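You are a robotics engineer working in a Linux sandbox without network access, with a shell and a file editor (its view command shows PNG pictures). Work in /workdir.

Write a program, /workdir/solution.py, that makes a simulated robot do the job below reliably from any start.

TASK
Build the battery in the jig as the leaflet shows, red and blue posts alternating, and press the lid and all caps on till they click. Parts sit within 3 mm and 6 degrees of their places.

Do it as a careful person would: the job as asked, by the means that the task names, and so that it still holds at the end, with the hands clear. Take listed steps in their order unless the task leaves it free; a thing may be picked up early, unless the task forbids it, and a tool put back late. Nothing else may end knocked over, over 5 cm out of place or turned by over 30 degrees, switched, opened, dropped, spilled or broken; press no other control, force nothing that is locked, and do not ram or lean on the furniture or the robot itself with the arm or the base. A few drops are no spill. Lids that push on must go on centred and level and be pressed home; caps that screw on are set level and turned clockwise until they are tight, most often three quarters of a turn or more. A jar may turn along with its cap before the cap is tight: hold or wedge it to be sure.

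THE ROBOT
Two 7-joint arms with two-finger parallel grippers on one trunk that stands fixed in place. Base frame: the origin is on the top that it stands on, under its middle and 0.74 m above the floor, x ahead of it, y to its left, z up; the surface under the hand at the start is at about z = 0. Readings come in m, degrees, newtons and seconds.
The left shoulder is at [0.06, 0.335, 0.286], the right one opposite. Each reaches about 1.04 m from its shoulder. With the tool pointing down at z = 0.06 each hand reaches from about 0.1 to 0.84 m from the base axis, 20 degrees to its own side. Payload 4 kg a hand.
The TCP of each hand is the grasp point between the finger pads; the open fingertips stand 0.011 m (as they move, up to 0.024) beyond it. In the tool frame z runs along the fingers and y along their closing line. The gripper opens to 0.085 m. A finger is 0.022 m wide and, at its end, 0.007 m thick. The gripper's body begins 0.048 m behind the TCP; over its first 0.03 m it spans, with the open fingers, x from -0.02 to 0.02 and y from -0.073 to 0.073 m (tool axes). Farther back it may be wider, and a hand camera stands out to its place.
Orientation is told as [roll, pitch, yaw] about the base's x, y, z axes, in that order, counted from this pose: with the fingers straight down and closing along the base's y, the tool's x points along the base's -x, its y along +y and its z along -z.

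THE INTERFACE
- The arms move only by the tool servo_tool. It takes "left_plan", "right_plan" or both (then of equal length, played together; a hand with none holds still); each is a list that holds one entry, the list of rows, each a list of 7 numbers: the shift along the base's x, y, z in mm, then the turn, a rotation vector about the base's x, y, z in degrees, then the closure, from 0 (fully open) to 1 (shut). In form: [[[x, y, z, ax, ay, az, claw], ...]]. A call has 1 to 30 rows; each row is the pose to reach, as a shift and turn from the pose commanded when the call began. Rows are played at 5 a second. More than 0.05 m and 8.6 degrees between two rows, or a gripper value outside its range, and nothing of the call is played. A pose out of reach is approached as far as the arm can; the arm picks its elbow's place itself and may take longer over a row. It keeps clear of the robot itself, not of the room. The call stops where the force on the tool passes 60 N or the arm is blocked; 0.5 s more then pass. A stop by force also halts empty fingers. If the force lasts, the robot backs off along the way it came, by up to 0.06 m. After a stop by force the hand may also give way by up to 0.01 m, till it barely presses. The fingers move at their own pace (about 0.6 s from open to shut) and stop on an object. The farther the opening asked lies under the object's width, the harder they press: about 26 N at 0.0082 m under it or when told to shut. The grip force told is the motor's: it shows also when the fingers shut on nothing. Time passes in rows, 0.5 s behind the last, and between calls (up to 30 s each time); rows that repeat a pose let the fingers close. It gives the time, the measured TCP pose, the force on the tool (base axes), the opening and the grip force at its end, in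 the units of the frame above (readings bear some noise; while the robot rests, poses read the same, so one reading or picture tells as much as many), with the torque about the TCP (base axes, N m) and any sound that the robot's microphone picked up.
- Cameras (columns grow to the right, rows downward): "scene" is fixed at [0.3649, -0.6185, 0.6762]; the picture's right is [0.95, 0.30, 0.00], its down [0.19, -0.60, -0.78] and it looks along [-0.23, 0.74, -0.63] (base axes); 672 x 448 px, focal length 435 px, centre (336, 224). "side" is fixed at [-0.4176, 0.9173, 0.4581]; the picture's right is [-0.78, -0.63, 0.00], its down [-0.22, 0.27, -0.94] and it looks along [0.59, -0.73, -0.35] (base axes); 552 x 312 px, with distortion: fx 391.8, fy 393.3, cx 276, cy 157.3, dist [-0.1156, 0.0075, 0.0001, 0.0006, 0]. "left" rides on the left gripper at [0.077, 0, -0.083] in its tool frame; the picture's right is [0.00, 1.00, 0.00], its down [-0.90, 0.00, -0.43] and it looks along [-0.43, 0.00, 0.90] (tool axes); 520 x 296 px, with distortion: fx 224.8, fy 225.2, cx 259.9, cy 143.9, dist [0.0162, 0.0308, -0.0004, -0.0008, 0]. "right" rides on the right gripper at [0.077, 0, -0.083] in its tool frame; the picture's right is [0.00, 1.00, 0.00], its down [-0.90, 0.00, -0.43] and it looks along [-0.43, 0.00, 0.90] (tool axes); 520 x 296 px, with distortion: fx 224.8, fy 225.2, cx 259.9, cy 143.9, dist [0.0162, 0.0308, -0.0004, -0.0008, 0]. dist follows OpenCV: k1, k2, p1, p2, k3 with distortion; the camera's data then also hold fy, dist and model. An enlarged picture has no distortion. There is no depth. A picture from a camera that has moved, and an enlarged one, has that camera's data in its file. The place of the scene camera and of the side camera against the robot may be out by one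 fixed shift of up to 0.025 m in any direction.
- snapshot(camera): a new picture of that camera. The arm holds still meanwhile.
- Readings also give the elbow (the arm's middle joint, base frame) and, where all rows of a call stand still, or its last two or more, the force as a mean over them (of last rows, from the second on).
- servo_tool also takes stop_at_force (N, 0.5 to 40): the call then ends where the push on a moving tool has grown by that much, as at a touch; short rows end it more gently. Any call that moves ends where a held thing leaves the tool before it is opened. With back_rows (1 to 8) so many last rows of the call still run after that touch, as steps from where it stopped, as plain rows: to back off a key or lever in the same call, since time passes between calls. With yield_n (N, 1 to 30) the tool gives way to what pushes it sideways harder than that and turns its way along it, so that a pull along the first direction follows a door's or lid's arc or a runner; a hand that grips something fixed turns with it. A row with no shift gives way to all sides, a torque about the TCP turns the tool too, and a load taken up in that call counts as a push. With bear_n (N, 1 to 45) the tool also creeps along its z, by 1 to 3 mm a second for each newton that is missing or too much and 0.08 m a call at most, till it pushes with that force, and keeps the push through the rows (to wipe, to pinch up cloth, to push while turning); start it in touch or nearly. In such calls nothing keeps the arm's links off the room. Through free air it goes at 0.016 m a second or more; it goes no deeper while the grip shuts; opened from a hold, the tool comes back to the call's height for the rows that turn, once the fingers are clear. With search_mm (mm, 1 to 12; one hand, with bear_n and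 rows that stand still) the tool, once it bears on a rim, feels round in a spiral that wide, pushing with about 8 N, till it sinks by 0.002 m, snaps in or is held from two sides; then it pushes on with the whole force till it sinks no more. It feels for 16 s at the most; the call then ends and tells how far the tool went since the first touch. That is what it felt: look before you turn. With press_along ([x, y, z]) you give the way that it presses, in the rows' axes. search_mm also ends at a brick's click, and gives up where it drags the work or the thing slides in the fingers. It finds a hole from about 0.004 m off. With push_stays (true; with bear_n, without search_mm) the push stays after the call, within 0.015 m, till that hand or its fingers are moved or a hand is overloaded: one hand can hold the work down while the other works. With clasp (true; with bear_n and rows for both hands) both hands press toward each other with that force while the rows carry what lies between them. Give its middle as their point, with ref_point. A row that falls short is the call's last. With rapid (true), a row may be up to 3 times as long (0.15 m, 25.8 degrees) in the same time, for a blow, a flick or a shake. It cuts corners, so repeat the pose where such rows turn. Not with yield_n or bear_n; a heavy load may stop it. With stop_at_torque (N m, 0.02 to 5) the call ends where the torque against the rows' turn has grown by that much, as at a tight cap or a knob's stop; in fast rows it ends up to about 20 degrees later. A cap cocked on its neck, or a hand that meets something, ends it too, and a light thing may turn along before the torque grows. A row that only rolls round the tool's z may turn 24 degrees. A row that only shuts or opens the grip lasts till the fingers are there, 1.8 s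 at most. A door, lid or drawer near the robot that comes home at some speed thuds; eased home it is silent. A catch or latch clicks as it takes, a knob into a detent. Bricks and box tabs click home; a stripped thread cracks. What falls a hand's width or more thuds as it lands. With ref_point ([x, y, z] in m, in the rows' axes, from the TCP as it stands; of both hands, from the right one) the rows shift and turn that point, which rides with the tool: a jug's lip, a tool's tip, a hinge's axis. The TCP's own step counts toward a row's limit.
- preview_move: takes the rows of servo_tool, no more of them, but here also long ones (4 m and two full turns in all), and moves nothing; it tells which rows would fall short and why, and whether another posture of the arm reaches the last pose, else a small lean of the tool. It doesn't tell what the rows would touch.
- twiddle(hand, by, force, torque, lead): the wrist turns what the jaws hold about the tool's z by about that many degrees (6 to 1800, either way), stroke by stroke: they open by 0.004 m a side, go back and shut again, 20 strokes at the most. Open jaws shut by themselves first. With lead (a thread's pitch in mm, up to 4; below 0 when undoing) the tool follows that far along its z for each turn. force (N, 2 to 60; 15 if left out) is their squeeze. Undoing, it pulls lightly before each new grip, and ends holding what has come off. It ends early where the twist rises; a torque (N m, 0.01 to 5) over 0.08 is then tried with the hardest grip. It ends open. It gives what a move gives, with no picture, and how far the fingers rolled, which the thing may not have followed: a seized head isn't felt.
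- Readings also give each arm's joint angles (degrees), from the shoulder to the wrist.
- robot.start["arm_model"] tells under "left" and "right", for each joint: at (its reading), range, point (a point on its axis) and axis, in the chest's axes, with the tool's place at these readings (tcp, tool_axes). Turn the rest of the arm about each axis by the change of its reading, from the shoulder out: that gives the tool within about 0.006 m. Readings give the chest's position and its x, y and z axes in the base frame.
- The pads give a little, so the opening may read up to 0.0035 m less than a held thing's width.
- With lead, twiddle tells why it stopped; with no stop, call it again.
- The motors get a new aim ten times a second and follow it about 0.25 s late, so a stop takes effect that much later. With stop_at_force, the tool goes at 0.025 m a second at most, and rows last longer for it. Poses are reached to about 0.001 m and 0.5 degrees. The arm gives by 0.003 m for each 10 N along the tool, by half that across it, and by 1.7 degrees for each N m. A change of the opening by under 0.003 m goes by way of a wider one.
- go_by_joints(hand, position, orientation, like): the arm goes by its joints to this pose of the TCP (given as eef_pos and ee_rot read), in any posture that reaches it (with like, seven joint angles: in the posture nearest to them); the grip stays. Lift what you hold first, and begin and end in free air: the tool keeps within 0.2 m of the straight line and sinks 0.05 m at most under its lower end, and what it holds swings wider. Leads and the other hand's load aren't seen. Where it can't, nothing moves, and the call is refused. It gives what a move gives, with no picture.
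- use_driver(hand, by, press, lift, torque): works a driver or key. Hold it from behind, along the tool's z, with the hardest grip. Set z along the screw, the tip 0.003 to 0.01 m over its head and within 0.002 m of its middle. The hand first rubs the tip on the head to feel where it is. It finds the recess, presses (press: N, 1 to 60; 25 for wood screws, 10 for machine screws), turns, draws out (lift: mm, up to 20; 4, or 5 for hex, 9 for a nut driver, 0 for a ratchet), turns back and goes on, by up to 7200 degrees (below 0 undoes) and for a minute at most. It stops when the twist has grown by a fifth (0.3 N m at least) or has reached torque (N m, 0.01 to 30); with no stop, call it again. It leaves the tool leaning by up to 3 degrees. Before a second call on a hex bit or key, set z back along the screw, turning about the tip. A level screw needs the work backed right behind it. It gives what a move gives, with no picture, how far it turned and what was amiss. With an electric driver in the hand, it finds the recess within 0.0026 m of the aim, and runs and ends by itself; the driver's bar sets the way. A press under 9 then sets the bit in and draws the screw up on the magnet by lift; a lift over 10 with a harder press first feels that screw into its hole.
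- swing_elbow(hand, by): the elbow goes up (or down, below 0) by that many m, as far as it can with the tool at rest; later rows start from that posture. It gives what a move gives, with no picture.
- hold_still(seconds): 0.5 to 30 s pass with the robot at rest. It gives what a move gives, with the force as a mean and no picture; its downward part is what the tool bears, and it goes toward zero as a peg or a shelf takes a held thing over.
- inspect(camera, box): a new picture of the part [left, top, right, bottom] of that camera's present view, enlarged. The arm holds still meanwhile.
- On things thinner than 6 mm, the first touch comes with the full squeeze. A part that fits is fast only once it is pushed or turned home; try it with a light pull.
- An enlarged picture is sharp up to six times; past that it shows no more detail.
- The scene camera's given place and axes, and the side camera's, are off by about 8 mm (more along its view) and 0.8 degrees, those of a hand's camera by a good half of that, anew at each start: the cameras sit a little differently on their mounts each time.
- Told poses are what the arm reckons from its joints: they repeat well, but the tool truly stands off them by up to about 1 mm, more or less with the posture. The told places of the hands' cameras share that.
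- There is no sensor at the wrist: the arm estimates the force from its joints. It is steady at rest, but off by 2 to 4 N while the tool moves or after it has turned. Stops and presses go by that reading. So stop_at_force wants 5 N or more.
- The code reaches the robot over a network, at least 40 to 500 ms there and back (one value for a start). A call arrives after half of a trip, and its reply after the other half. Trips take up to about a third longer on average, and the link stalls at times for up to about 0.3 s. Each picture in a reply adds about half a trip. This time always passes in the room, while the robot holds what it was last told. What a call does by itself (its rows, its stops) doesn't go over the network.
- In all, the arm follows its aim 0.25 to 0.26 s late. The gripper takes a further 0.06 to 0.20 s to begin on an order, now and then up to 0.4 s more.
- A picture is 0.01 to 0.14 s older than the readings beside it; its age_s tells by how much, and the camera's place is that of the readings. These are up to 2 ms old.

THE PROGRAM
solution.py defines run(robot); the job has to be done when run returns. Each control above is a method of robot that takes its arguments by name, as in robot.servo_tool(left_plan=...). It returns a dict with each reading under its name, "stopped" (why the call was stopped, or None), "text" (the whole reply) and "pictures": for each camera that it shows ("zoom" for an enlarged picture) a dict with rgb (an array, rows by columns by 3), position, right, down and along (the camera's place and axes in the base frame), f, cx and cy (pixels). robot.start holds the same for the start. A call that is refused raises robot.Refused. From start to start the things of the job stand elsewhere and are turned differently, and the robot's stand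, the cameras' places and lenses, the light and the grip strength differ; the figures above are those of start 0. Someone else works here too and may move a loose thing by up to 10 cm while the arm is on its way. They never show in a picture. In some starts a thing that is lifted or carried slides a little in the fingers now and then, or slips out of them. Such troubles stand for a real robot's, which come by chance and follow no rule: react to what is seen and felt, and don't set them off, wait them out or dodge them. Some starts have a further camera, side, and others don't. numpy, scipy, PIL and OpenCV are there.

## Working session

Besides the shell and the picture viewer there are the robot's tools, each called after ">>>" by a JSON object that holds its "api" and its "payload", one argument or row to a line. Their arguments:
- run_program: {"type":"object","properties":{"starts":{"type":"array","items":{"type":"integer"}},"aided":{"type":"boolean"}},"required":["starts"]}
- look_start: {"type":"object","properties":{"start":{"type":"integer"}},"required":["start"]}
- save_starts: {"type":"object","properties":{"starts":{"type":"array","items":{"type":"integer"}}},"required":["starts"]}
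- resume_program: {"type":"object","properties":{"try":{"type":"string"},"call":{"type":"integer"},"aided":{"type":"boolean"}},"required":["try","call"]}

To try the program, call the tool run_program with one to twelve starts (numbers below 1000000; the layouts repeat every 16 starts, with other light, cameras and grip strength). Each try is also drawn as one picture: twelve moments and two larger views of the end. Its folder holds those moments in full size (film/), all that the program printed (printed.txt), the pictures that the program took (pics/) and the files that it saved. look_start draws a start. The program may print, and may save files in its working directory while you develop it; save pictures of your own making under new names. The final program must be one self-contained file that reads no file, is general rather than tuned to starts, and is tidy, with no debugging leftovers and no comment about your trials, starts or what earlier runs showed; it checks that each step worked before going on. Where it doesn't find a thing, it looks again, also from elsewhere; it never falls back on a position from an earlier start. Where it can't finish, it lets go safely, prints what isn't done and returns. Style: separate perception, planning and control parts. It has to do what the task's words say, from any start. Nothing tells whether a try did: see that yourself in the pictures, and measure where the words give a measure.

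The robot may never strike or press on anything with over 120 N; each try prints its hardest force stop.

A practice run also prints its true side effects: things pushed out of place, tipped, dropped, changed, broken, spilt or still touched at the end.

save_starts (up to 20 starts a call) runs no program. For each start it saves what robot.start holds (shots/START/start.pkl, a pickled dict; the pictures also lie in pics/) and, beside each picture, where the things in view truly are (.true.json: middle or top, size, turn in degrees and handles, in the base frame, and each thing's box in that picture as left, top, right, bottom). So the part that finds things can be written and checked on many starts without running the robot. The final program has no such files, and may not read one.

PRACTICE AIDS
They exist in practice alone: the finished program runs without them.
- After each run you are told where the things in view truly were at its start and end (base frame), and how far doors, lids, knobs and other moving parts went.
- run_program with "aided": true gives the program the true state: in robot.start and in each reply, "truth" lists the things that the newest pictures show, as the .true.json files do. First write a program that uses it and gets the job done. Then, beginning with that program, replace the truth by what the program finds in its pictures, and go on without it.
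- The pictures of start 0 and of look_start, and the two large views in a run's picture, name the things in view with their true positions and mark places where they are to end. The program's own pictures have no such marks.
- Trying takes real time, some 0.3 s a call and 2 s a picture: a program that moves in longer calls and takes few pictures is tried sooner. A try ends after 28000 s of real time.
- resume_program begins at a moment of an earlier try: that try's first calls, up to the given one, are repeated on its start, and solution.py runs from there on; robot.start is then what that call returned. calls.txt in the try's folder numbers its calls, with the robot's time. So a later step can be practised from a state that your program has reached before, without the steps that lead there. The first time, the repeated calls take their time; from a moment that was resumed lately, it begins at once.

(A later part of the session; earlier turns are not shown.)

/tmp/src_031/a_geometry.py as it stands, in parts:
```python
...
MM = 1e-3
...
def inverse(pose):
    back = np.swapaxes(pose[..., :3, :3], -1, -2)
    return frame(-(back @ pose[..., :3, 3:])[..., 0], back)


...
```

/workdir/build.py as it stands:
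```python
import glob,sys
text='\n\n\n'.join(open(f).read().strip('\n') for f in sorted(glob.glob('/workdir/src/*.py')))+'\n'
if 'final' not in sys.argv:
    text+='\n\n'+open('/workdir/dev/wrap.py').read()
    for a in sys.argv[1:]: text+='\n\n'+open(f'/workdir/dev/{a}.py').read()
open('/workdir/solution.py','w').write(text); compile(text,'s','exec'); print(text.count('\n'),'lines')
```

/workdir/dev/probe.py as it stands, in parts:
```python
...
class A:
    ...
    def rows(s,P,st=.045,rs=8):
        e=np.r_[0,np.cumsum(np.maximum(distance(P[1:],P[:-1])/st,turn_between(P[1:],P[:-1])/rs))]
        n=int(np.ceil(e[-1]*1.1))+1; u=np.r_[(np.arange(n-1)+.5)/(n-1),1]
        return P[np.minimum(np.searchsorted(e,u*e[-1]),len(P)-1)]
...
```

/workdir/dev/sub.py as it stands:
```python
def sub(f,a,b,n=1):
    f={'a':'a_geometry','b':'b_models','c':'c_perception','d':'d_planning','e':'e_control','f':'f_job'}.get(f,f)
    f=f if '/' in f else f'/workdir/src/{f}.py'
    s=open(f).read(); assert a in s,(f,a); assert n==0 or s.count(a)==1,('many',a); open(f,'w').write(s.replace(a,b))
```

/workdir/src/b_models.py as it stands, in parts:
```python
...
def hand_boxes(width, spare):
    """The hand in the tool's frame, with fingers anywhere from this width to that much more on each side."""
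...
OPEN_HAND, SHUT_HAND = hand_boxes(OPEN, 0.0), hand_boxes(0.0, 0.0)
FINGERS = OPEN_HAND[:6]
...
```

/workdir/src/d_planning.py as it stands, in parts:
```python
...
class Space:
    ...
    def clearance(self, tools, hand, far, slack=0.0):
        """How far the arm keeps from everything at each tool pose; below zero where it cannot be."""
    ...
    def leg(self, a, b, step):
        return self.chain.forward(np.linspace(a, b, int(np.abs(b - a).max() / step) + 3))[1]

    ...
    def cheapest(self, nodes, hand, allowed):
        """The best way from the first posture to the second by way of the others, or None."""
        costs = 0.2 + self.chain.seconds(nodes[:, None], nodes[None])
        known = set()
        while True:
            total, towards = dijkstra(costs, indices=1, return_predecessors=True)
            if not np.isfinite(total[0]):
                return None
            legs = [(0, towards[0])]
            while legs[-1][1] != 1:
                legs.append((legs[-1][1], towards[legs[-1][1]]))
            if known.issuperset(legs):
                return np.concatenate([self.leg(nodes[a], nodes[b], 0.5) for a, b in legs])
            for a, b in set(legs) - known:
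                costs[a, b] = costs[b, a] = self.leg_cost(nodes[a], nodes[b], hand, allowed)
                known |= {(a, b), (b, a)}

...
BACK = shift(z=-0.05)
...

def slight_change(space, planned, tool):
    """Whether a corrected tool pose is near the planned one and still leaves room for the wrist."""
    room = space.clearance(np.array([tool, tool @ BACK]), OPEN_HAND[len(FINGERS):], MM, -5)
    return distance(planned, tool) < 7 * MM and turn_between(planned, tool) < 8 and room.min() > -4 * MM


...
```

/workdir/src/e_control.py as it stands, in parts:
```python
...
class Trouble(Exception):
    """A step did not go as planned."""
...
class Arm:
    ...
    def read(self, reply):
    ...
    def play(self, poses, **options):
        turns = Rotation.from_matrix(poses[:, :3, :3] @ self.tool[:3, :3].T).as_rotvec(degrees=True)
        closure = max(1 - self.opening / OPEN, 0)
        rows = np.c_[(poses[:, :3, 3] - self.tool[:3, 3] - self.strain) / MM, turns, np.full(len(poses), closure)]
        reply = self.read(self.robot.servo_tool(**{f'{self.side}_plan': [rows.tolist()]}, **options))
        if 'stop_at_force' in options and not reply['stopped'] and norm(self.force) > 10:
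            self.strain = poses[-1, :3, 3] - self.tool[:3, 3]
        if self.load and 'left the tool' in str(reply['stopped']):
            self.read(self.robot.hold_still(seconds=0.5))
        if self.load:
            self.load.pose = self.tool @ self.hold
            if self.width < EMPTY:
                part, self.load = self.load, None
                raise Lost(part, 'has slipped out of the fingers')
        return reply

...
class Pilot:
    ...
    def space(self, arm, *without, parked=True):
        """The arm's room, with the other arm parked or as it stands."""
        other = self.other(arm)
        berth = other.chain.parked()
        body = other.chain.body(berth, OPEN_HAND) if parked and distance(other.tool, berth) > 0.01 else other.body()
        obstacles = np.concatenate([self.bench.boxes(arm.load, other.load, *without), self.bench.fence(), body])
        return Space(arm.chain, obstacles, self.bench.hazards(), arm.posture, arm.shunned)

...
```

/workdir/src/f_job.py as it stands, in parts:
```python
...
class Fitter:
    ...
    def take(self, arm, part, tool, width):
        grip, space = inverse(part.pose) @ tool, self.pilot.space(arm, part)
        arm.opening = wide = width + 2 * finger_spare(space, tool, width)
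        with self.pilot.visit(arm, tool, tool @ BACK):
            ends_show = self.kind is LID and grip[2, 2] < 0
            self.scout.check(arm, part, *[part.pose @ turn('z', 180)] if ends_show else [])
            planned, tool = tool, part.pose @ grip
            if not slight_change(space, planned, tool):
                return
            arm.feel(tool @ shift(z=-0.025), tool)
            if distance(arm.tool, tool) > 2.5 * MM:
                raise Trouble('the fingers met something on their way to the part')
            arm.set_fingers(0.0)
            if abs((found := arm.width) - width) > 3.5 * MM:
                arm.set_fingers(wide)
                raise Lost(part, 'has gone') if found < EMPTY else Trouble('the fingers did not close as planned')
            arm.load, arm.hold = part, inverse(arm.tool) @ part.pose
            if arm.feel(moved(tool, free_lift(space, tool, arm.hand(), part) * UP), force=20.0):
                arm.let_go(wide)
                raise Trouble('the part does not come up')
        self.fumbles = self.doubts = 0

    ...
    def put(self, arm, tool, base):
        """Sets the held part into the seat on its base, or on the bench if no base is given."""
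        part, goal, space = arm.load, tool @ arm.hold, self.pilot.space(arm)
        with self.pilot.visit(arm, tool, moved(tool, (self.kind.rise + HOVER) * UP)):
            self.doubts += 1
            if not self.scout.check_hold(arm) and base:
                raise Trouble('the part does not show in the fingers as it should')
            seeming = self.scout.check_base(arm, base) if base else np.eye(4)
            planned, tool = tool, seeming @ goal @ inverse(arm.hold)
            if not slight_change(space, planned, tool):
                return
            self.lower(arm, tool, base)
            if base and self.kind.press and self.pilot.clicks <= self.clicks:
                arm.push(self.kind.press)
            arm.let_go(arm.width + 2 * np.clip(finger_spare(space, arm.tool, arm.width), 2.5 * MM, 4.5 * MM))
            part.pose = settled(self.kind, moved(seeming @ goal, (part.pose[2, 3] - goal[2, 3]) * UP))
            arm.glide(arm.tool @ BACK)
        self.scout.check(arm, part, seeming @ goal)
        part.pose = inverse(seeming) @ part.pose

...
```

```bash
cd /workdir && python3 - <<'E'
exec(open('dev/sub.py').read())
sub('d','self.leg(nodes[a], nodes[b], 0.5)','self.leg(nodes[a], nodes[b], 0.15)')
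sub('d','''def slight_change(space, planned, tool):
    """Whether a corrected tool pose is near the planned one and still leaves room for the wrist."""
    room = space.clearance(np.array([tool, tool @ BACK]), OPEN_HAND[len(FINGERS):], MM, -5)''','''def slight_change(space, planned, tool, width):
    """Whether a corrected tool pose is near the planned one and still leaves room for the wrist."""
    room = space.clearance(np.array([tool, tool @ BACK]), hand_boxes(width, 0.0)[len(FINGERS):], MM, -5)''')
sub('f','''            planned, tool = tool, part.pose @ grip
            if not slight_change(space, planned, tool):''','''            planned, tool = tool, part.pose @ grip
            if not slight_change(space, planned, tool, width):''')
sub('f','''inverse(arm.hold)
            if not slight_change(space, planned, tool):''','''inverse(arm.hold)
            if not slight_change(space, planned, tool, arm.width):''')
sub('e','''        reply = self.read(self.robot.servo_tool(**{f'{self.side}_plan': [rows.tolist()]}, **options))
''','''        try:
            reply = self.read(self.robot.servo_tool(**{f'{self.side}_plan': [rows.tolist()]}, **options))
        except self.robot.Refused as refusal:
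            raise Trouble(f'the {self.side} arm did not move: {refusal}') from refusal
''')
E
python3 build.py; cat src/c_perception.py
```

```text
2385 lines
# ======================================================================================================
# Perception
# ======================================================================================================

HUES = {'yellow': (48, 21), 'red': (2, 16), 'blue': (220, 24), 'green': (122, 32)}
SHADES = {'black': 100, 'dark': 54}
CONTRASTS = {'yellow': (3, 1, -4), 'red': (2, -1, -1), 'blue': (-3, -1, 4), 'green': (-1, 2, -1), 'black': (-1, -1, -1)}
TINTED = 0.35


def tint_of(rgb, tint):
    """How strongly pixels show a colour."""
    hue, saturation, value = np.moveaxis(cv2.cvtColor(rgb, cv2.COLOR_RGB2HSV), -1, 0)
    if tint in SHADES:
        return SHADES[tint] / (value + 70)
    middle, width = HUES[tint]
    glare = np.maximum(value / 180, 1) ** 2
    return saturation * glare * value / (value + 10) * np.clip((width + 5 - np.abs(wrap(hue - middle))) / 5, 0, 1)


def told_pose(picture):
    u, _, vt = np.linalg.svd(np.c_[picture['right'], picture['down'], picture['along']])
    return frame(picture['position'], u @ vt)


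class Camera:
    """A hand's camera. Its mount is the shift and turn, about the TCP, by which it sits off its told place."""

    def __init__(self, picture, tool):
        self.on_tool = inverse(tool) @ told_pose(picture)
        self.focal, self.centre = picture['f'], np.array([picture['cx'], picture['cy']])
        self.size = np.array(picture['rgb'].shape[1::-1])
        self.mount, self.gain = np.zeros(6), np.ones(3)

    def lens(self, tools):
        return tools @ motion(self.mount) @ self.on_tool

    def pixels(self, tools, points):
        """Where the points show from each tool pose, and how far ahead of the lens they are."""
        poses = self.lens(tools)
        local = (points - poses[..., None, :3, 3]) @ poses[..., :3, :3]
        depth = np.maximum(local[..., 2:], MM)
        return local[..., :2] / depth * self.focal + self.centre, depth[..., 0]


class View:
    """One picture without distortion, with the boxes of the robot as it stood."""

    def __init__(self, picture, camera, tool, robot):
        self.rgb, self.camera, self.tool, self.robot = picture['rgb'], camera, tool, robot
        self.on_tool = inverse(tool) @ told_pose(picture)
        self.focal, self.centre = picture['f'], np.array([picture['cx'], picture['cy']]) - 0.5
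        self.size = np.array(self.rgb.shape[1::-1])

    @property
    def pose(self):
        return self.tool @ motion(self.camera.mount) @ self.on_tool

    @property
    def eye(self):
        return self.pose[:3, 3]

    def smooth(self):
        return cv2.GaussianBlur((self.rgb * self.camera.gain).astype(np.float32), (0, 0), 0.8)

    def clear(self):
        """A coarse mask of where the robot does not stand before the bench."""
        columns, rows = np.meshgrid(*[np.arange(2, size + 4, 4.0) for size in self.size])
        rays = self.rays(np.c_[columns.ravel(), rows.ravel()])
        ends = self.eye + rays / np.maximum(-rays[:, 2:] / max(self.eye[2] - 0.015, 0.12), 1)
        return ~blocked(ends, self.eye, self.robot, 3 * MM).any(0).reshape(rows.shape)

    def clear_at(self, pixels):
        inside = np.clip(pixels, 2, self.size - 3)
        cells = (inside // 4).astype(int)
        return (inside == pixels).all(-1) & self.clear[cells[..., 1], cells[..., 0]]

    def mask(self, tint):
        """Where a colour shows; for a shade, only in broad patches beside the robot."""
        mask = (tint_of(self.smooth(), tint) > TINTED).astype(np.uint8)
        if tint in SHADES:
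            brush = np.ones((int(0.04 * self.focal),) * 2, np.uint8)
            return cv2.morphologyEx(mask * self.clear_at(np.indices(self.size).T), cv2.MORPH_OPEN, brush)
        return mask

    def project(self, points):
        local = apply(inverse(self.pose), points)
        return local[..., :2] / np.maximum(local[..., 2:], 1e-6) * self.focal + self.centre

    def rays(self, pixels):
        return unit(np.c_[(pixels - self.centre) / self.focal, np.ones(len(pixels))] @ self.pose[:3, :3].T)

    def colours(self, points):
        return cv2.remap(self.smooth(), self.project(points).astype(np.float32), None, cv2.INTER_LINEAR)

    def pixel_size(self, point):
        return norm(point - self.eye) / self.focal

    def shows(self, points, boxes, margin=2):
        """Which points lie in the picture with neither the robot nor one of the boxes before them."""
        pixels = self.project(points)
        shown = ((pixels > margin) & (pixels < self.size - 1 - margin)).all(-1)
        if shown.any():
            boxes, points = np.concatenate([boxes, self.robot]), points[shown]
            middle = points.mean(0)
            boxes = boxes[blocked(middle, self.eye, boxes, norm(points - middle).max() + 2 * MM)[:, 0]]
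            shown[shown] = ~blocked(points, self.eye, boxes).any(0)
        return shown


# ---- Fitting a shape to the edges in pictures ---------------------------------------------------------

def match_edges(shape, pose, view, boxes, reach, backdrop=NOTHING):
    """The shape's visible edge points, their outward directions, and how far out the picture has each edge.

    That offset is nan where no edge is within reach. Coloured edges do not show before the backdrop's boxes.
    """
    points, outward, tints = shape.edges(apply(inverse(pose), view.eye))
    points, outward = apply(pose, points), outward @ pose[:3, :3].T
    pixel = view.pixel_size(apply(pose, shape.middle))
    reach = max(reach, 2 * pixel)
    step = max(pixel / 2, reach / 24)
    shown = view.shows(points, boxes, reach / pixel + 4)
    beside = points + 0.5 * MM * outward + 4 * MM * unit(view.eye - points)
    shown &= (tints == '') | ~blocked(beside, 3 * points - 2 * view.eye, backdrop).any(0)
    points, outward, tints = points[shown], outward[shown], tints[shown]
    if not len(points):
        return points, outward, np.zeros(0)
    offsets = np.arange(-round(reach / step) - 5, round(reach / step) + 6) * step
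    line = points[:, None] + offsets[:, None] * outward[:, None]
    along = np.cross(outward, unit(view.eye - points))[:, None] * 3 * step
    profile = (view.colours(line - along) + view.colours(line) + view.colours(line + along)) / 3
    offsets, fall = offsets[5:-5], profile[:, 4:-6] - profile[:, 6:-4]
    slope, score = norm(fall), np.ones(fall.shape[:2])
    for tint in set(tints) - {''}:
        strength = tint_of(profile[tints == tint], tint)
        slope[tints == tint] = np.maximum(fall[tints == tint] @ unit(CONTRASTS[tint]), 0)
        score[tints == tint] = 1.5 * np.clip((strength[:, :-10] - strength[:, 10:]) / 0.3, 0, 1)
    score *= slope / (slope + 6 + 0.06 * profile[:, 5:-5].mean(-1))
    score[:, 1:-1] *= (slope[:, 1:-1] >= slope[:, 2:]) & (slope[:, 1:-1] > slope[:, :-2])
    score[:, [0, -1]] = 0
    rows, best = np.arange(len(points)), (score * np.exp(-(offsets / reach) ** 2))[:, 1:-1].argmax(1) + 1
    before, peak, after = slope[rows, best - 1], slope[rows, best], slope[rows, best + 1]
    found = offsets[best] + step / 2 * (before - after) / np.minimum(before + after - 2 * peak, -1e-6)
    return points, outward, np.where(score[rows, best] > 0.25, found, np.nan)


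def spread(*values):
    """How far a fit may move: along x, y and z in mm, then about them in degrees."""
    return np.r_[np.multiply(values[:3], MM), np.radians(values[3:])]


ANY_WAY = spread(10, 10, 10, 20, 20, 20)
ON_BENCH = spread(30, 30, 0.5, 0.05, 0.05, 20)


@dataclass
class Fit:
    pose: np.ndarray
    support: float


def fit(shape, pose, views, boxes, reach, freedom=ANY_WAY, about=None, cameras=(), backdrop=NOTHING):
    """Moves a pose till the shape's edges lie on those in the views; support is the share that then do.

    The freedom is told in the frame `about`. Each view may shift a little, as the arm's readings do, and the
    cameras named may turn on their mounts.
    """
    if not views:
        return Fit(pose, 0.0)
    about = frame(apply(pose, shape.middle)) if about is None else about
    pixels = [view.pixel_size(about[:3, 3]) for view in views]
    play = [np.full(3, 0.2 * MM + 2e-3 * norm(view.eye - about[:3, 3])) for view in views]
    if len(views) == 1:
        play[0][:] = 1e-6
    prior = np.concatenate([freedom, *play, np.full(3 * len(cameras), np.radians(0.6))]) ** -2.0
    state = np.concatenate([np.zeros(6 + 3 * len(views))] + [camera.mount[3:] for camera in cameras])
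    mounts = {camera: slice(len(state) - 3 * k - 3, len(state) - 3 * k) for k, camera in enumerate(cameras[::-1])}
    start, support = pose, 0.0
    for reach in np.geomspace(reach, 0.6 * MM, 2 + int(1.7 * np.log2(reach / MM + 1))):
        slopes, misses, scales, weights, looked = [], [], [], [], 0
        for k, view in enumerate(views):
            own = slice(6 + 3 * k, 9 + 3 * k)
            points, outward, miss = match_edges(shape, moved(pose, state[own]), view, boxes, reach, backdrop)
            looked += len(miss)
            found = np.isfinite(miss)
            points, outward = points[found], outward[found]
            slope = np.zeros((len(points), len(state)))
            slope[:, :6], slope[:, own] = edge_slopes(points, outward, about), outward
            if view.camera in mounts:
                slope[:, mounts[view.camera]] = -edge_slopes(points, outward, view.tool)[:, 3:]
            slopes.append(slope)
            misses.append(miss[found])
            scales.append(np.full(len(points), max(reach / 3, 0.8 * pixels[k])))
            weights.append(np.full(len(points), 100 / max(len(miss), 100)))
        slope, miss, scale, weight = map(np.concatenate, (slopes, misses, scales, weights))
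        change = np.zeros(len(state))
        for slackness in (3, 2, 1.5, 1, 1):
            weighted = slope.T * weight / scale ** 2 / (1 + ((miss - slope @ change) / scale / slackness) ** 2) ** 2
            change = np.linalg.solve(weighted @ slope + np.diag(prior), weighted @ miss - prior * state)
        state += change
        pose = about @ motion(state) @ inverse(about) @ start
        for camera, own in mounts.items():
            camera.mount[3:] = state[own]
        met = np.abs(miss - slope @ change) < np.maximum(1.5 * scale, 0.55 * MM / len(views))
        support = met.sum() / max(looked, min(12 * len(views), 30))
    return Fit(pose, support)


def edge_slopes(points, outward, about):
    """How fast edge points move outward for shifts and turns in the given frame."""
    return np.c_[outward @ about[:3, :3], np.cross(points - about[:3, 3], outward) @ about[:3, :3]]


def best_fit(shape, poses, views, boxes, reach, keep=3, backdrop=NOTHING, **options):
    """The best of the fits that begin at the most promising of the poses."""
    def promise(pose):
        misses = np.concatenate([match_edges(shape, pose, view, boxes, reach, backdrop)[2] for view in views])
        return np.nansum(np.exp(-(2 * misses / reach) ** 2)) / max(len(misses), 30)

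    poses = sorted(poses, key=promise)[-keep:] if views and len(poses) > keep else poses
    return max((fit(shape, pose, views, boxes, reach, backdrop=backdrop, **options) for pose in poses),
               key=lambda found: found.support)


def balance_colours(views):
    """Sets a camera's gains so that the bench and the floor, which fill most of its wide views, are grey."""
    pixels = np.concatenate([view.rgb[::4, ::4].reshape(-1, 3) for view in views]).astype(float)
    views[0].camera.gain = 175 / np.median(pixels[pixels.sum(1) >= np.median(pixels.sum(1))], axis=0)


def mount_by_fingers(views, width):
    """Shifts a camera on its mount till the open fingers, the same in all its wide views, are where they show."""
    view = copy.copy(views[0])
    view.camera.mount = np.zeros(6)
    view.rgb, view.robot = np.percentile([other.rgb for other in views], 70, axis=0), NOTHING
    tried = np.array(list(itertools.product(range(-20, 21, 5), range(-20, 21, 5), (-12, 0, 12)))) * MM
    found = best_fit(pads(width), moved(view.tool, tried @ view.pose[:3, :3].T), [view], NOTHING, 5 * MM,
                     freedom=spread(20, 20, 20, 0.01, 0.01, 0.01), about=view.tool)
    view.camera.mount[:3] = -(inverse(view.tool) @ found.pose)[:3, 3]
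    return found.support


def set_up_camera(views, width):
    """Sets a camera's colours and place from its wide views. Tells whether that worked."""
    if len(views) < 3:
        return False
    balance_colours(views)
    return mount_by_fingers(views, width) > 0.6


# ---- Finding the fixtures in wide views ---------------------------------------------------------------

class Overhead:
    """The bench as if seen from straight above, put together from wide views."""

    CELL = 3 * MM

    def __init__(self, views):
        self.views = views
        self.grid = np.stack(np.meshgrid(np.arange(-32, 224), np.arange(-320, 320), 0, indexing='ij'),
                             -1)[:, :, 0] * self.CELL

    def mean(self, height, measure):
        points, total, count = self.grid + height * UP, 0.0, 1.0
        for view in self.views:
            seen = view.clear_at(view.project(points))
            total, count = total + measure(view.colours(points)) * seen, count + seen
        return total / count

    def patch(self, tint, height, size):
        """The middle of the largest patch of a colour."""
        strength = cv2.GaussianBlur(self.mean(height, lambda rgb: tint_of(rgb, tint) > TINTED) ** 3,
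                                    (0, 0), size / self.CELL)
        return self.grid.reshape(-1, 3)[strength.argmax()]

    def edges(self, height):
        """Edges at that height, as complex numbers whose angle is twice the edge's direction."""
        def measure(rgb):
            light = np.log(rgb + 20)
            square = ((cv2.Sobel(light, -1, 0, 1) * 1j - cv2.Sobel(light, -1, 1, 0)) ** 2).sum(-1)
            return square / (np.abs(square) + 0.08)
        return self.mean(height, measure)

    def places(self, shape, jig, boxes):
        """The poses near the jig and square to it at which a shape's top edges best meet those beside the boxes."""
        s = shape.samples
        s = s[(np.abs(s[:, 5]) < 0.01) & (np.maximum(s[:, 8], s[:, 11]) > 0.3)]
        heights = s[:, 2].round(3)
        points = self.grid.reshape(-1, 3)
        free = ~np.any([blocked(points, points + UP, piece[None]) for piece in boxes], 0).reshape(self.grid.shape[:2])
        spectra = {height: fft2((self.edges(height) * free).astype(np.complex64)) for height in set(heights)}
        found = []
        for yaw in heading(jig) + np.arange(0, 360, 90):
            cells = np.rint(apply(turn('z', yaw), s[:, :3]) / self.CELL).astype(int)
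            directions = ((s[:, 3] + 1j * s[:, 4]) * np.exp(1j * np.radians(yaw))) ** 2
            product = 0
            for height, spectrum in spectra.items():
                template = np.zeros_like(spectrum)
                np.add.at(template, tuple(cells[heights == height, :2].T), directions[heights == height])
                product = product + spectrum * fft2(template).conj()
            scores = ifft2(product).real.ravel() / len(s) * (norm(points - jig[:3, 3]) < 0.45)
            found += [Fit(level(points[k], yaw), scores[k]) for k in np.argsort(scores)[-40:]]
        return distinct(sorted(found, key=lambda place: -place.support), 6,
                        lambda a, b: distance(a.pose, b.pose) < 0.02 and turn_between(a.pose, b.pose) < 8)


def distinct(items, count, alike):
    """The first so many items of which no two are alike."""
    kept = []
    for item in items:
        if len(kept) < count and not any(alike(item, other) for other in kept):
            kept.append(item)
    return kept


def find_case(views):
    """The green case, to a few mm."""
    middle = Overhead(views).patch('green', 0.07, 0.03)
    poses = [level(middle, yaw) for yaw in range(-90, 90, 10)]
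    return best_fit(CASE.shape, poses, views, MAST, 0.02, freedom=spread(30, 30, 5, 0.05, 0.05, 20))


def find_tray(kind, views, jig, boxes):
    """The fit of a tray. Its support is a blend of those in the overhead picture and in the views."""
    fits = [(place, fit(kind.shape, place.pose, views, boxes, 6 * MM, ON_BENCH))
            for place in Overhead(views).places(kind.shape, jig, boxes)]
    return max((Fit(found.pose, (3 * place.support + found.support) / 4) for place, found in fits),
               key=lambda found: found.support)


def label_to_front(pose, views, boxes):
    """The case's pose, turned so that the wall with the red and the blue mark is its front."""
    def evidence(case):
        votes = [0.0]
        for view, tint in itertools.product(views, CASE.marks):
            point = case.mark(tint)[None]
            if angle_between(view.eye - point[0], -case.pose[:3, 0]) < 82 and view.shows(point, boxes)[0]:
                colour = view.colours(point[None])
                votes.append((tint_of(colour, tint) - tint_of(colour, 'green')).item())
        return np.mean(votes)
    return max((Thing(CASE, pose @ turn('z', yaw)) for yaw in (0, 180)), key=evidence).pose


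# ---- Finding the parts by their colours ---------------------------------------------------------------

@dataclass(eq=False)
class Spot:
    """A place where the rays to patches of one colour meet."""

    tint: str
    point: np.ndarray
    votes: float


def patches(view, tint, known):
    """The pixels of each patch of a colour that none of the known things accounts for."""
    mask = view.mask(tint)
    for thing in known:
        if angle_between(thing.middle - view.eye, view.pose[:3, 2]) < 60:
            rim_width = 1 + round(1.5 * MM / view.pixel_size(thing.middle))
            for solid in thing.kind.shape.solids:
                if solid.tint == tint:
                    hull = cv2.convexHull(np.rint(view.project(apply(thing.pose, solid.vertices))).astype(np.int32))
                    cv2.polylines(cv2.fillConvexPoly(mask, hull, 0), [hull], True, 0, 2 * rim_width)
    count, labels, stats, _ = cv2.connectedComponentsWithStats(mask)
    return [np.argwhere(labels == k)[:, ::-1] for k in range(1, count) if stats[k, cv2.CC_STAT_AREA] > 7]


def meeting(eyes_a, rays_a, eyes_b, rays_b):
    """Where pairs of rays come closest, and by how much they miss each other."""
    cosine = (rays_a * rays_b).sum(1)
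    on_a, on_b = ((rays * (eyes_b - eyes_a)).sum(1) for rays in (rays_a, rays_b))
    sine2 = np.maximum(1 - cosine ** 2, 1e-9)
    a = eyes_a + ((on_a - cosine * on_b) / sine2)[:, None] * rays_a
    b = eyes_b + ((cosine * on_a - on_b) / sine2)[:, None] * rays_b
    return (a + b) / 2, np.where(sine2 > 0.02, norm(a - b), np.inf)


def find_spots(views, tint, known, least=1.55):
    """Spots of a colour, as large as a cap or, if dark, a lid; those on which most views agree come first."""
    scale, (smallest, largest) = (3, (5000, 30000)) if tint in SHADES else (1, (50, 2500))
    screens = np.concatenate([MAST[2:]] + [thing.boxes() for thing in known if thing.kind is LEAFLET])
    sightings = np.array([np.r_[view.eye, view.rays(pixels.mean(0)[None])[0], len(pixels) / view.focal ** 2]
                          for view in views for pixels in patches(view, tint, known)
                          if view.clear_at(pixels).mean() > 0.6]).reshape(-1, 7)
    sightings = sightings[sightings[:, 5] < -0.3]
    floor = sightings[:, :3] - sightings[:, 3:6] * (sightings[:, 2:3] - 0.012) / sightings[:, 5:6]
    free = ~blocked(floor, sightings[:, :3], screens).any(0)
    eyes, rays, sizes = np.split(sightings[free], [3, 6], axis=1)
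    first, second = np.triu_indices(len(rays), 1)
    points, miss = meeting(eyes[first], rays[first], eyes[second], rays[second])
    points = np.r_[points[(miss < 7 * MM * scale) & (points[:, 2] > -0.008) & (points[:, 2] < 0.15)], floor[free]]
    ways = points[:, None] - eyes
    areas = sizes[:, 0] * (norm(ways) / MM) ** 2
    votes = np.maximum(1 - (norm(np.cross(ways, rays)) / (8 * MM * scale)) ** 2, 0)
    votes *= (areas > smallest) & (areas < largest)
    spots = []
    while votes.size and votes.sum(1).max() > least:
        k = votes.sum(1).argmax()
        across = (np.eye(3) - rays[:, :, None] * rays[:, None]) * votes[k, :, None, None]
        pull = np.linalg.solve(across.sum(0) + 0.01 * np.eye(3), np.einsum('nij,nj->i', across, ways[k]))
        spots.append(Spot(tint, points[k] - pull, votes[k].sum()))
        votes[:, votes[k] > 0] = 0
    return spots


def marked_poses(kind, red, blue):
    """The poses that put a kind's red and blue marks on two points, the upright one first."""
    def axes(a, b):
        return frame((a + b) / 2, pointing(b - a, UP))

    marks = [np.multiply(kind.marks[tint], MM) for tint in ('red', 'blue')]
    if abs(norm(blue - red) - norm(marks[1] - marks[0])) > 7 * MM:
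        return []
    poses = axes(red, blue) @ turn('z', sorted(range(-180, 180, 15), key=abs)) @ inverse(axes(*marks))
    return [pose for pose in poses if kind.lowest(pose) > -0.2 * kind.shape.radius]


def find_marked(kind, views, known, boxes):
    """The fits of the things of a kind that have a red and a blue mark, the best first."""
    fits = []
    for red, blue in itertools.product(*[find_spots(views, tint, known) for tint in ('red', 'blue')]):
        if poses := marked_poses(kind, red.point, blue.point):
            near = [view for view in views if view.clear_at(view.project((red.point + blue.point) / 2))]
            if kind is not LEAFLET:
                fits.append(best_fit(kind.shape, poses, near or views, boxes, 6 * MM))
            elif abs(red.point[2] + blue.point[2] - 2 * kind.marks['red'][2] * MM) < 0.025:
                pose = level(poses[0][:3, 3] * [1, 1, 0], heading(poses[0]))
                fits.append(fit(kind.shape, pose, views, boxes, 8 * MM, ON_BENCH))
    fits = sorted((found for found in fits if found.support > 0.66), key=lambda found: -found.support)
    return distinct(fits, kind.count, lambda a, b: distance(a.pose, b.pose) < 0.015)


def lying_poses(kind, spot):
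    """The poses at rest that put one of a kind's marks under a spot."""
    turns = (turn('z', np.arange(0, 360, 10))[:, None] @ kind.rests).reshape(-1, 4, 4)[:, :3, :3]
    poses = frame(spot.point - 2 * MM * UP - turns @ kind.marks[spot.tint] * MM, turns)
    return [pose for pose in poses if kind.lowest(pose) > -0.01]


def overturned_poses(spot, views, boxes):
    """The pose, if there is one, in which the lid's inside makes a dark spot."""
    yaw, tilt, about = np.mgrid[0:180:10, -60:61:20, 0:91:90].reshape(3, -1)
    turns = turn('z', yaw) @ turn('x', 180 + tilt) @ turn('z', about)
    poses = frame(spot.point) @ turns @ frame(np.multiply(LID.marks['dark'], -MM))
    poses = [moved(pose, max(-LID.lowest(pose), 0) * UP) for pose in poses if LID.lowest(pose) > -0.04]
    pose = best_fit(LID.shape, poses, views, boxes, 0.02, 8).pose
    inside = apply(pose, np.mgrid[-40:41:10, -70:71:10, 0:1].T[0] * MM)
    return [pose] if np.mean([tint_of(view.colours(inside), 'dark') > TINTED for view in views]) > 0.7 else []


def find_large(kinds, spot, views, bench):
    """The kind of large part that fits the close views of a spot best, however it lies, and its fit."""
    reds, blues, darks = ([other for other in find_spots(views, tint, bench.in_sight())
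                           if norm(other.point - spot.point) < 0.15] for tint in ('red', 'blue', 'dark'))
    choices = [(kind, marked_poses(kind, red.point, blue.point)) for kind in kinds for red in reds for blue in blues]
    choices += [(kind, lying_poses(kind, other)) for kind in kinds for other in reds + blues]
    choices += [(LID, overturned_poses(other, views, bench.boxes())) for other in darks if spot.tint == 'dark']
    return max(((kind, best_fit(kind.shape, poses, views, bench.boxes(), 6 * MM)) for kind, poses in choices if poses),
               key=lambda found: found[1].support, default=(None, Fit(None, 0.0)))


def outline(view, spot, known, boxes):
    """Rows of a direction across the line of sight and how far the patch at the spot reaches that way."""
    sight, pixel = spot.point - view.eye, view.pixel_size(spot.point)
    found = patches(view, spot.tint, known)
    near = [(norm(pixels - view.project(spot.point)) * pixel < 14 * MM).sum() for pixels in found]
    if max(near, default=0) * (pixel / MM) ** 2 < 40:
        return np.zeros((0, 4))
    rays = view.rays(found[np.argmax(near)])
    points = rays * (sight @ sight / (rays @ sight))[:, None] - sight
    directions = ALL_ROUND[:, :3, 0] @ pointing(sight, view.pose[:3, 0]).T
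    farthest = points[(points @ directions.T).argmax(0)]
    free = view.shows(spot.point + farthest + 3 * MM * directions - 0.02 * unit(sight), boxes)
    return np.c_[directions, (farthest * directions).sum(1)][free]


def outlined_poses(kind, point, outlines):
    """The poses of a small part that explain its outlines best; each of them may be shifted a little."""
    directions, extents = np.split(np.concatenate(outlines), [3], axis=1)
    slopes = np.c_[directions, block_diag(*[rows[:, :3] for rows in outlines])]
    solver = np.linalg.solve(slopes.T @ slopes + np.diag([0.01] * 3 + [1.0] * 3 * len(outlines)), slopes.T)
    yaw, pitch, roll = np.mgrid[0:360:15, 0:181:15, 0:1 if kind.round else 180:15].reshape(3, -1)
    turns = (turn('z', yaw) @ turn('y', pitch) @ turn('x', roll))[:, :3, :3]
    vertices = turns @ kind.shape.vertices.T
    misses = extents.T - (directions @ vertices).max(2)
    shifts = misses @ solver.T
    sunk = np.maximum(-(point[2] + shifts[:, 2] + vertices[:, 2].min(1)) - 3 * MM, 0)
    order = np.argsort(np.abs(misses - shifts @ slopes.T).mean(1) + 0.2 * sunk)
    best = distinct(order[:300], 4, lambda a, b: np.abs(misses[a] - misses[b]).mean() < 0.3 * MM)
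    return list(frame(point + shifts[best, :3], turns[best]))


def find_small(kinds, spot, views, bench):
    """The kind of small part that fits the close views of a spot best, and its fit."""
    known, boxes = bench.in_sight(), bench.boxes()
    nearby = [other for other in find_spots(views, spot.tint, known) if norm(other.point - spot.point) < 0.02]
    spot = max(nearby + [spot], key=lambda other: other.votes)
    outlines = [rows for view in views if len(rows := outline(view, spot, known, boxes)) > 8]
    choices = list(itertools.combinations(outlines, 2)) + [outlines] * (len(outlines) > 2)
    return max(((kind, fit(kind.shape, pose, views, boxes, 3 * MM, backdrop=bench.backdrop(kind)))
                for kind in kinds for choice in choices for pose in outlined_poses(kind, spot.point, choice)),
               key=lambda found: found[1].support, default=(None, Fit(None, 0.0)))


def settled(kind, pose):
    """The pose made truly level, and set on the bench, where it is nearly so."""
    if kind.round and abs(pose[2, 2]) < 0.99:
        pose = pose @ turn('z', np.degrees(np.arctan2(-pose[2, 1], -pose[2, 0])))
    ups = np.concatenate([(pose @ kind.spins)[:, :3, :3] @ rest[2, :3] for rest in kind.rests])
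    up = ups[ups[:, 2].argmax()]
    if angle_between(up, UP) < np.degrees(1.8 * MM / min(kind.shape.radius, 0.06)):
        middle = frame(apply(pose, kind.shape.middle))
        pose = middle @ motion(np.r_[0, 0, 0, np.cross(up, UP)]) @ inverse(middle) @ pose
    lowest = kind.lowest(pose)
    return moved(pose, -lowest * UP) if lowest < 2.5 * MM else pose
```

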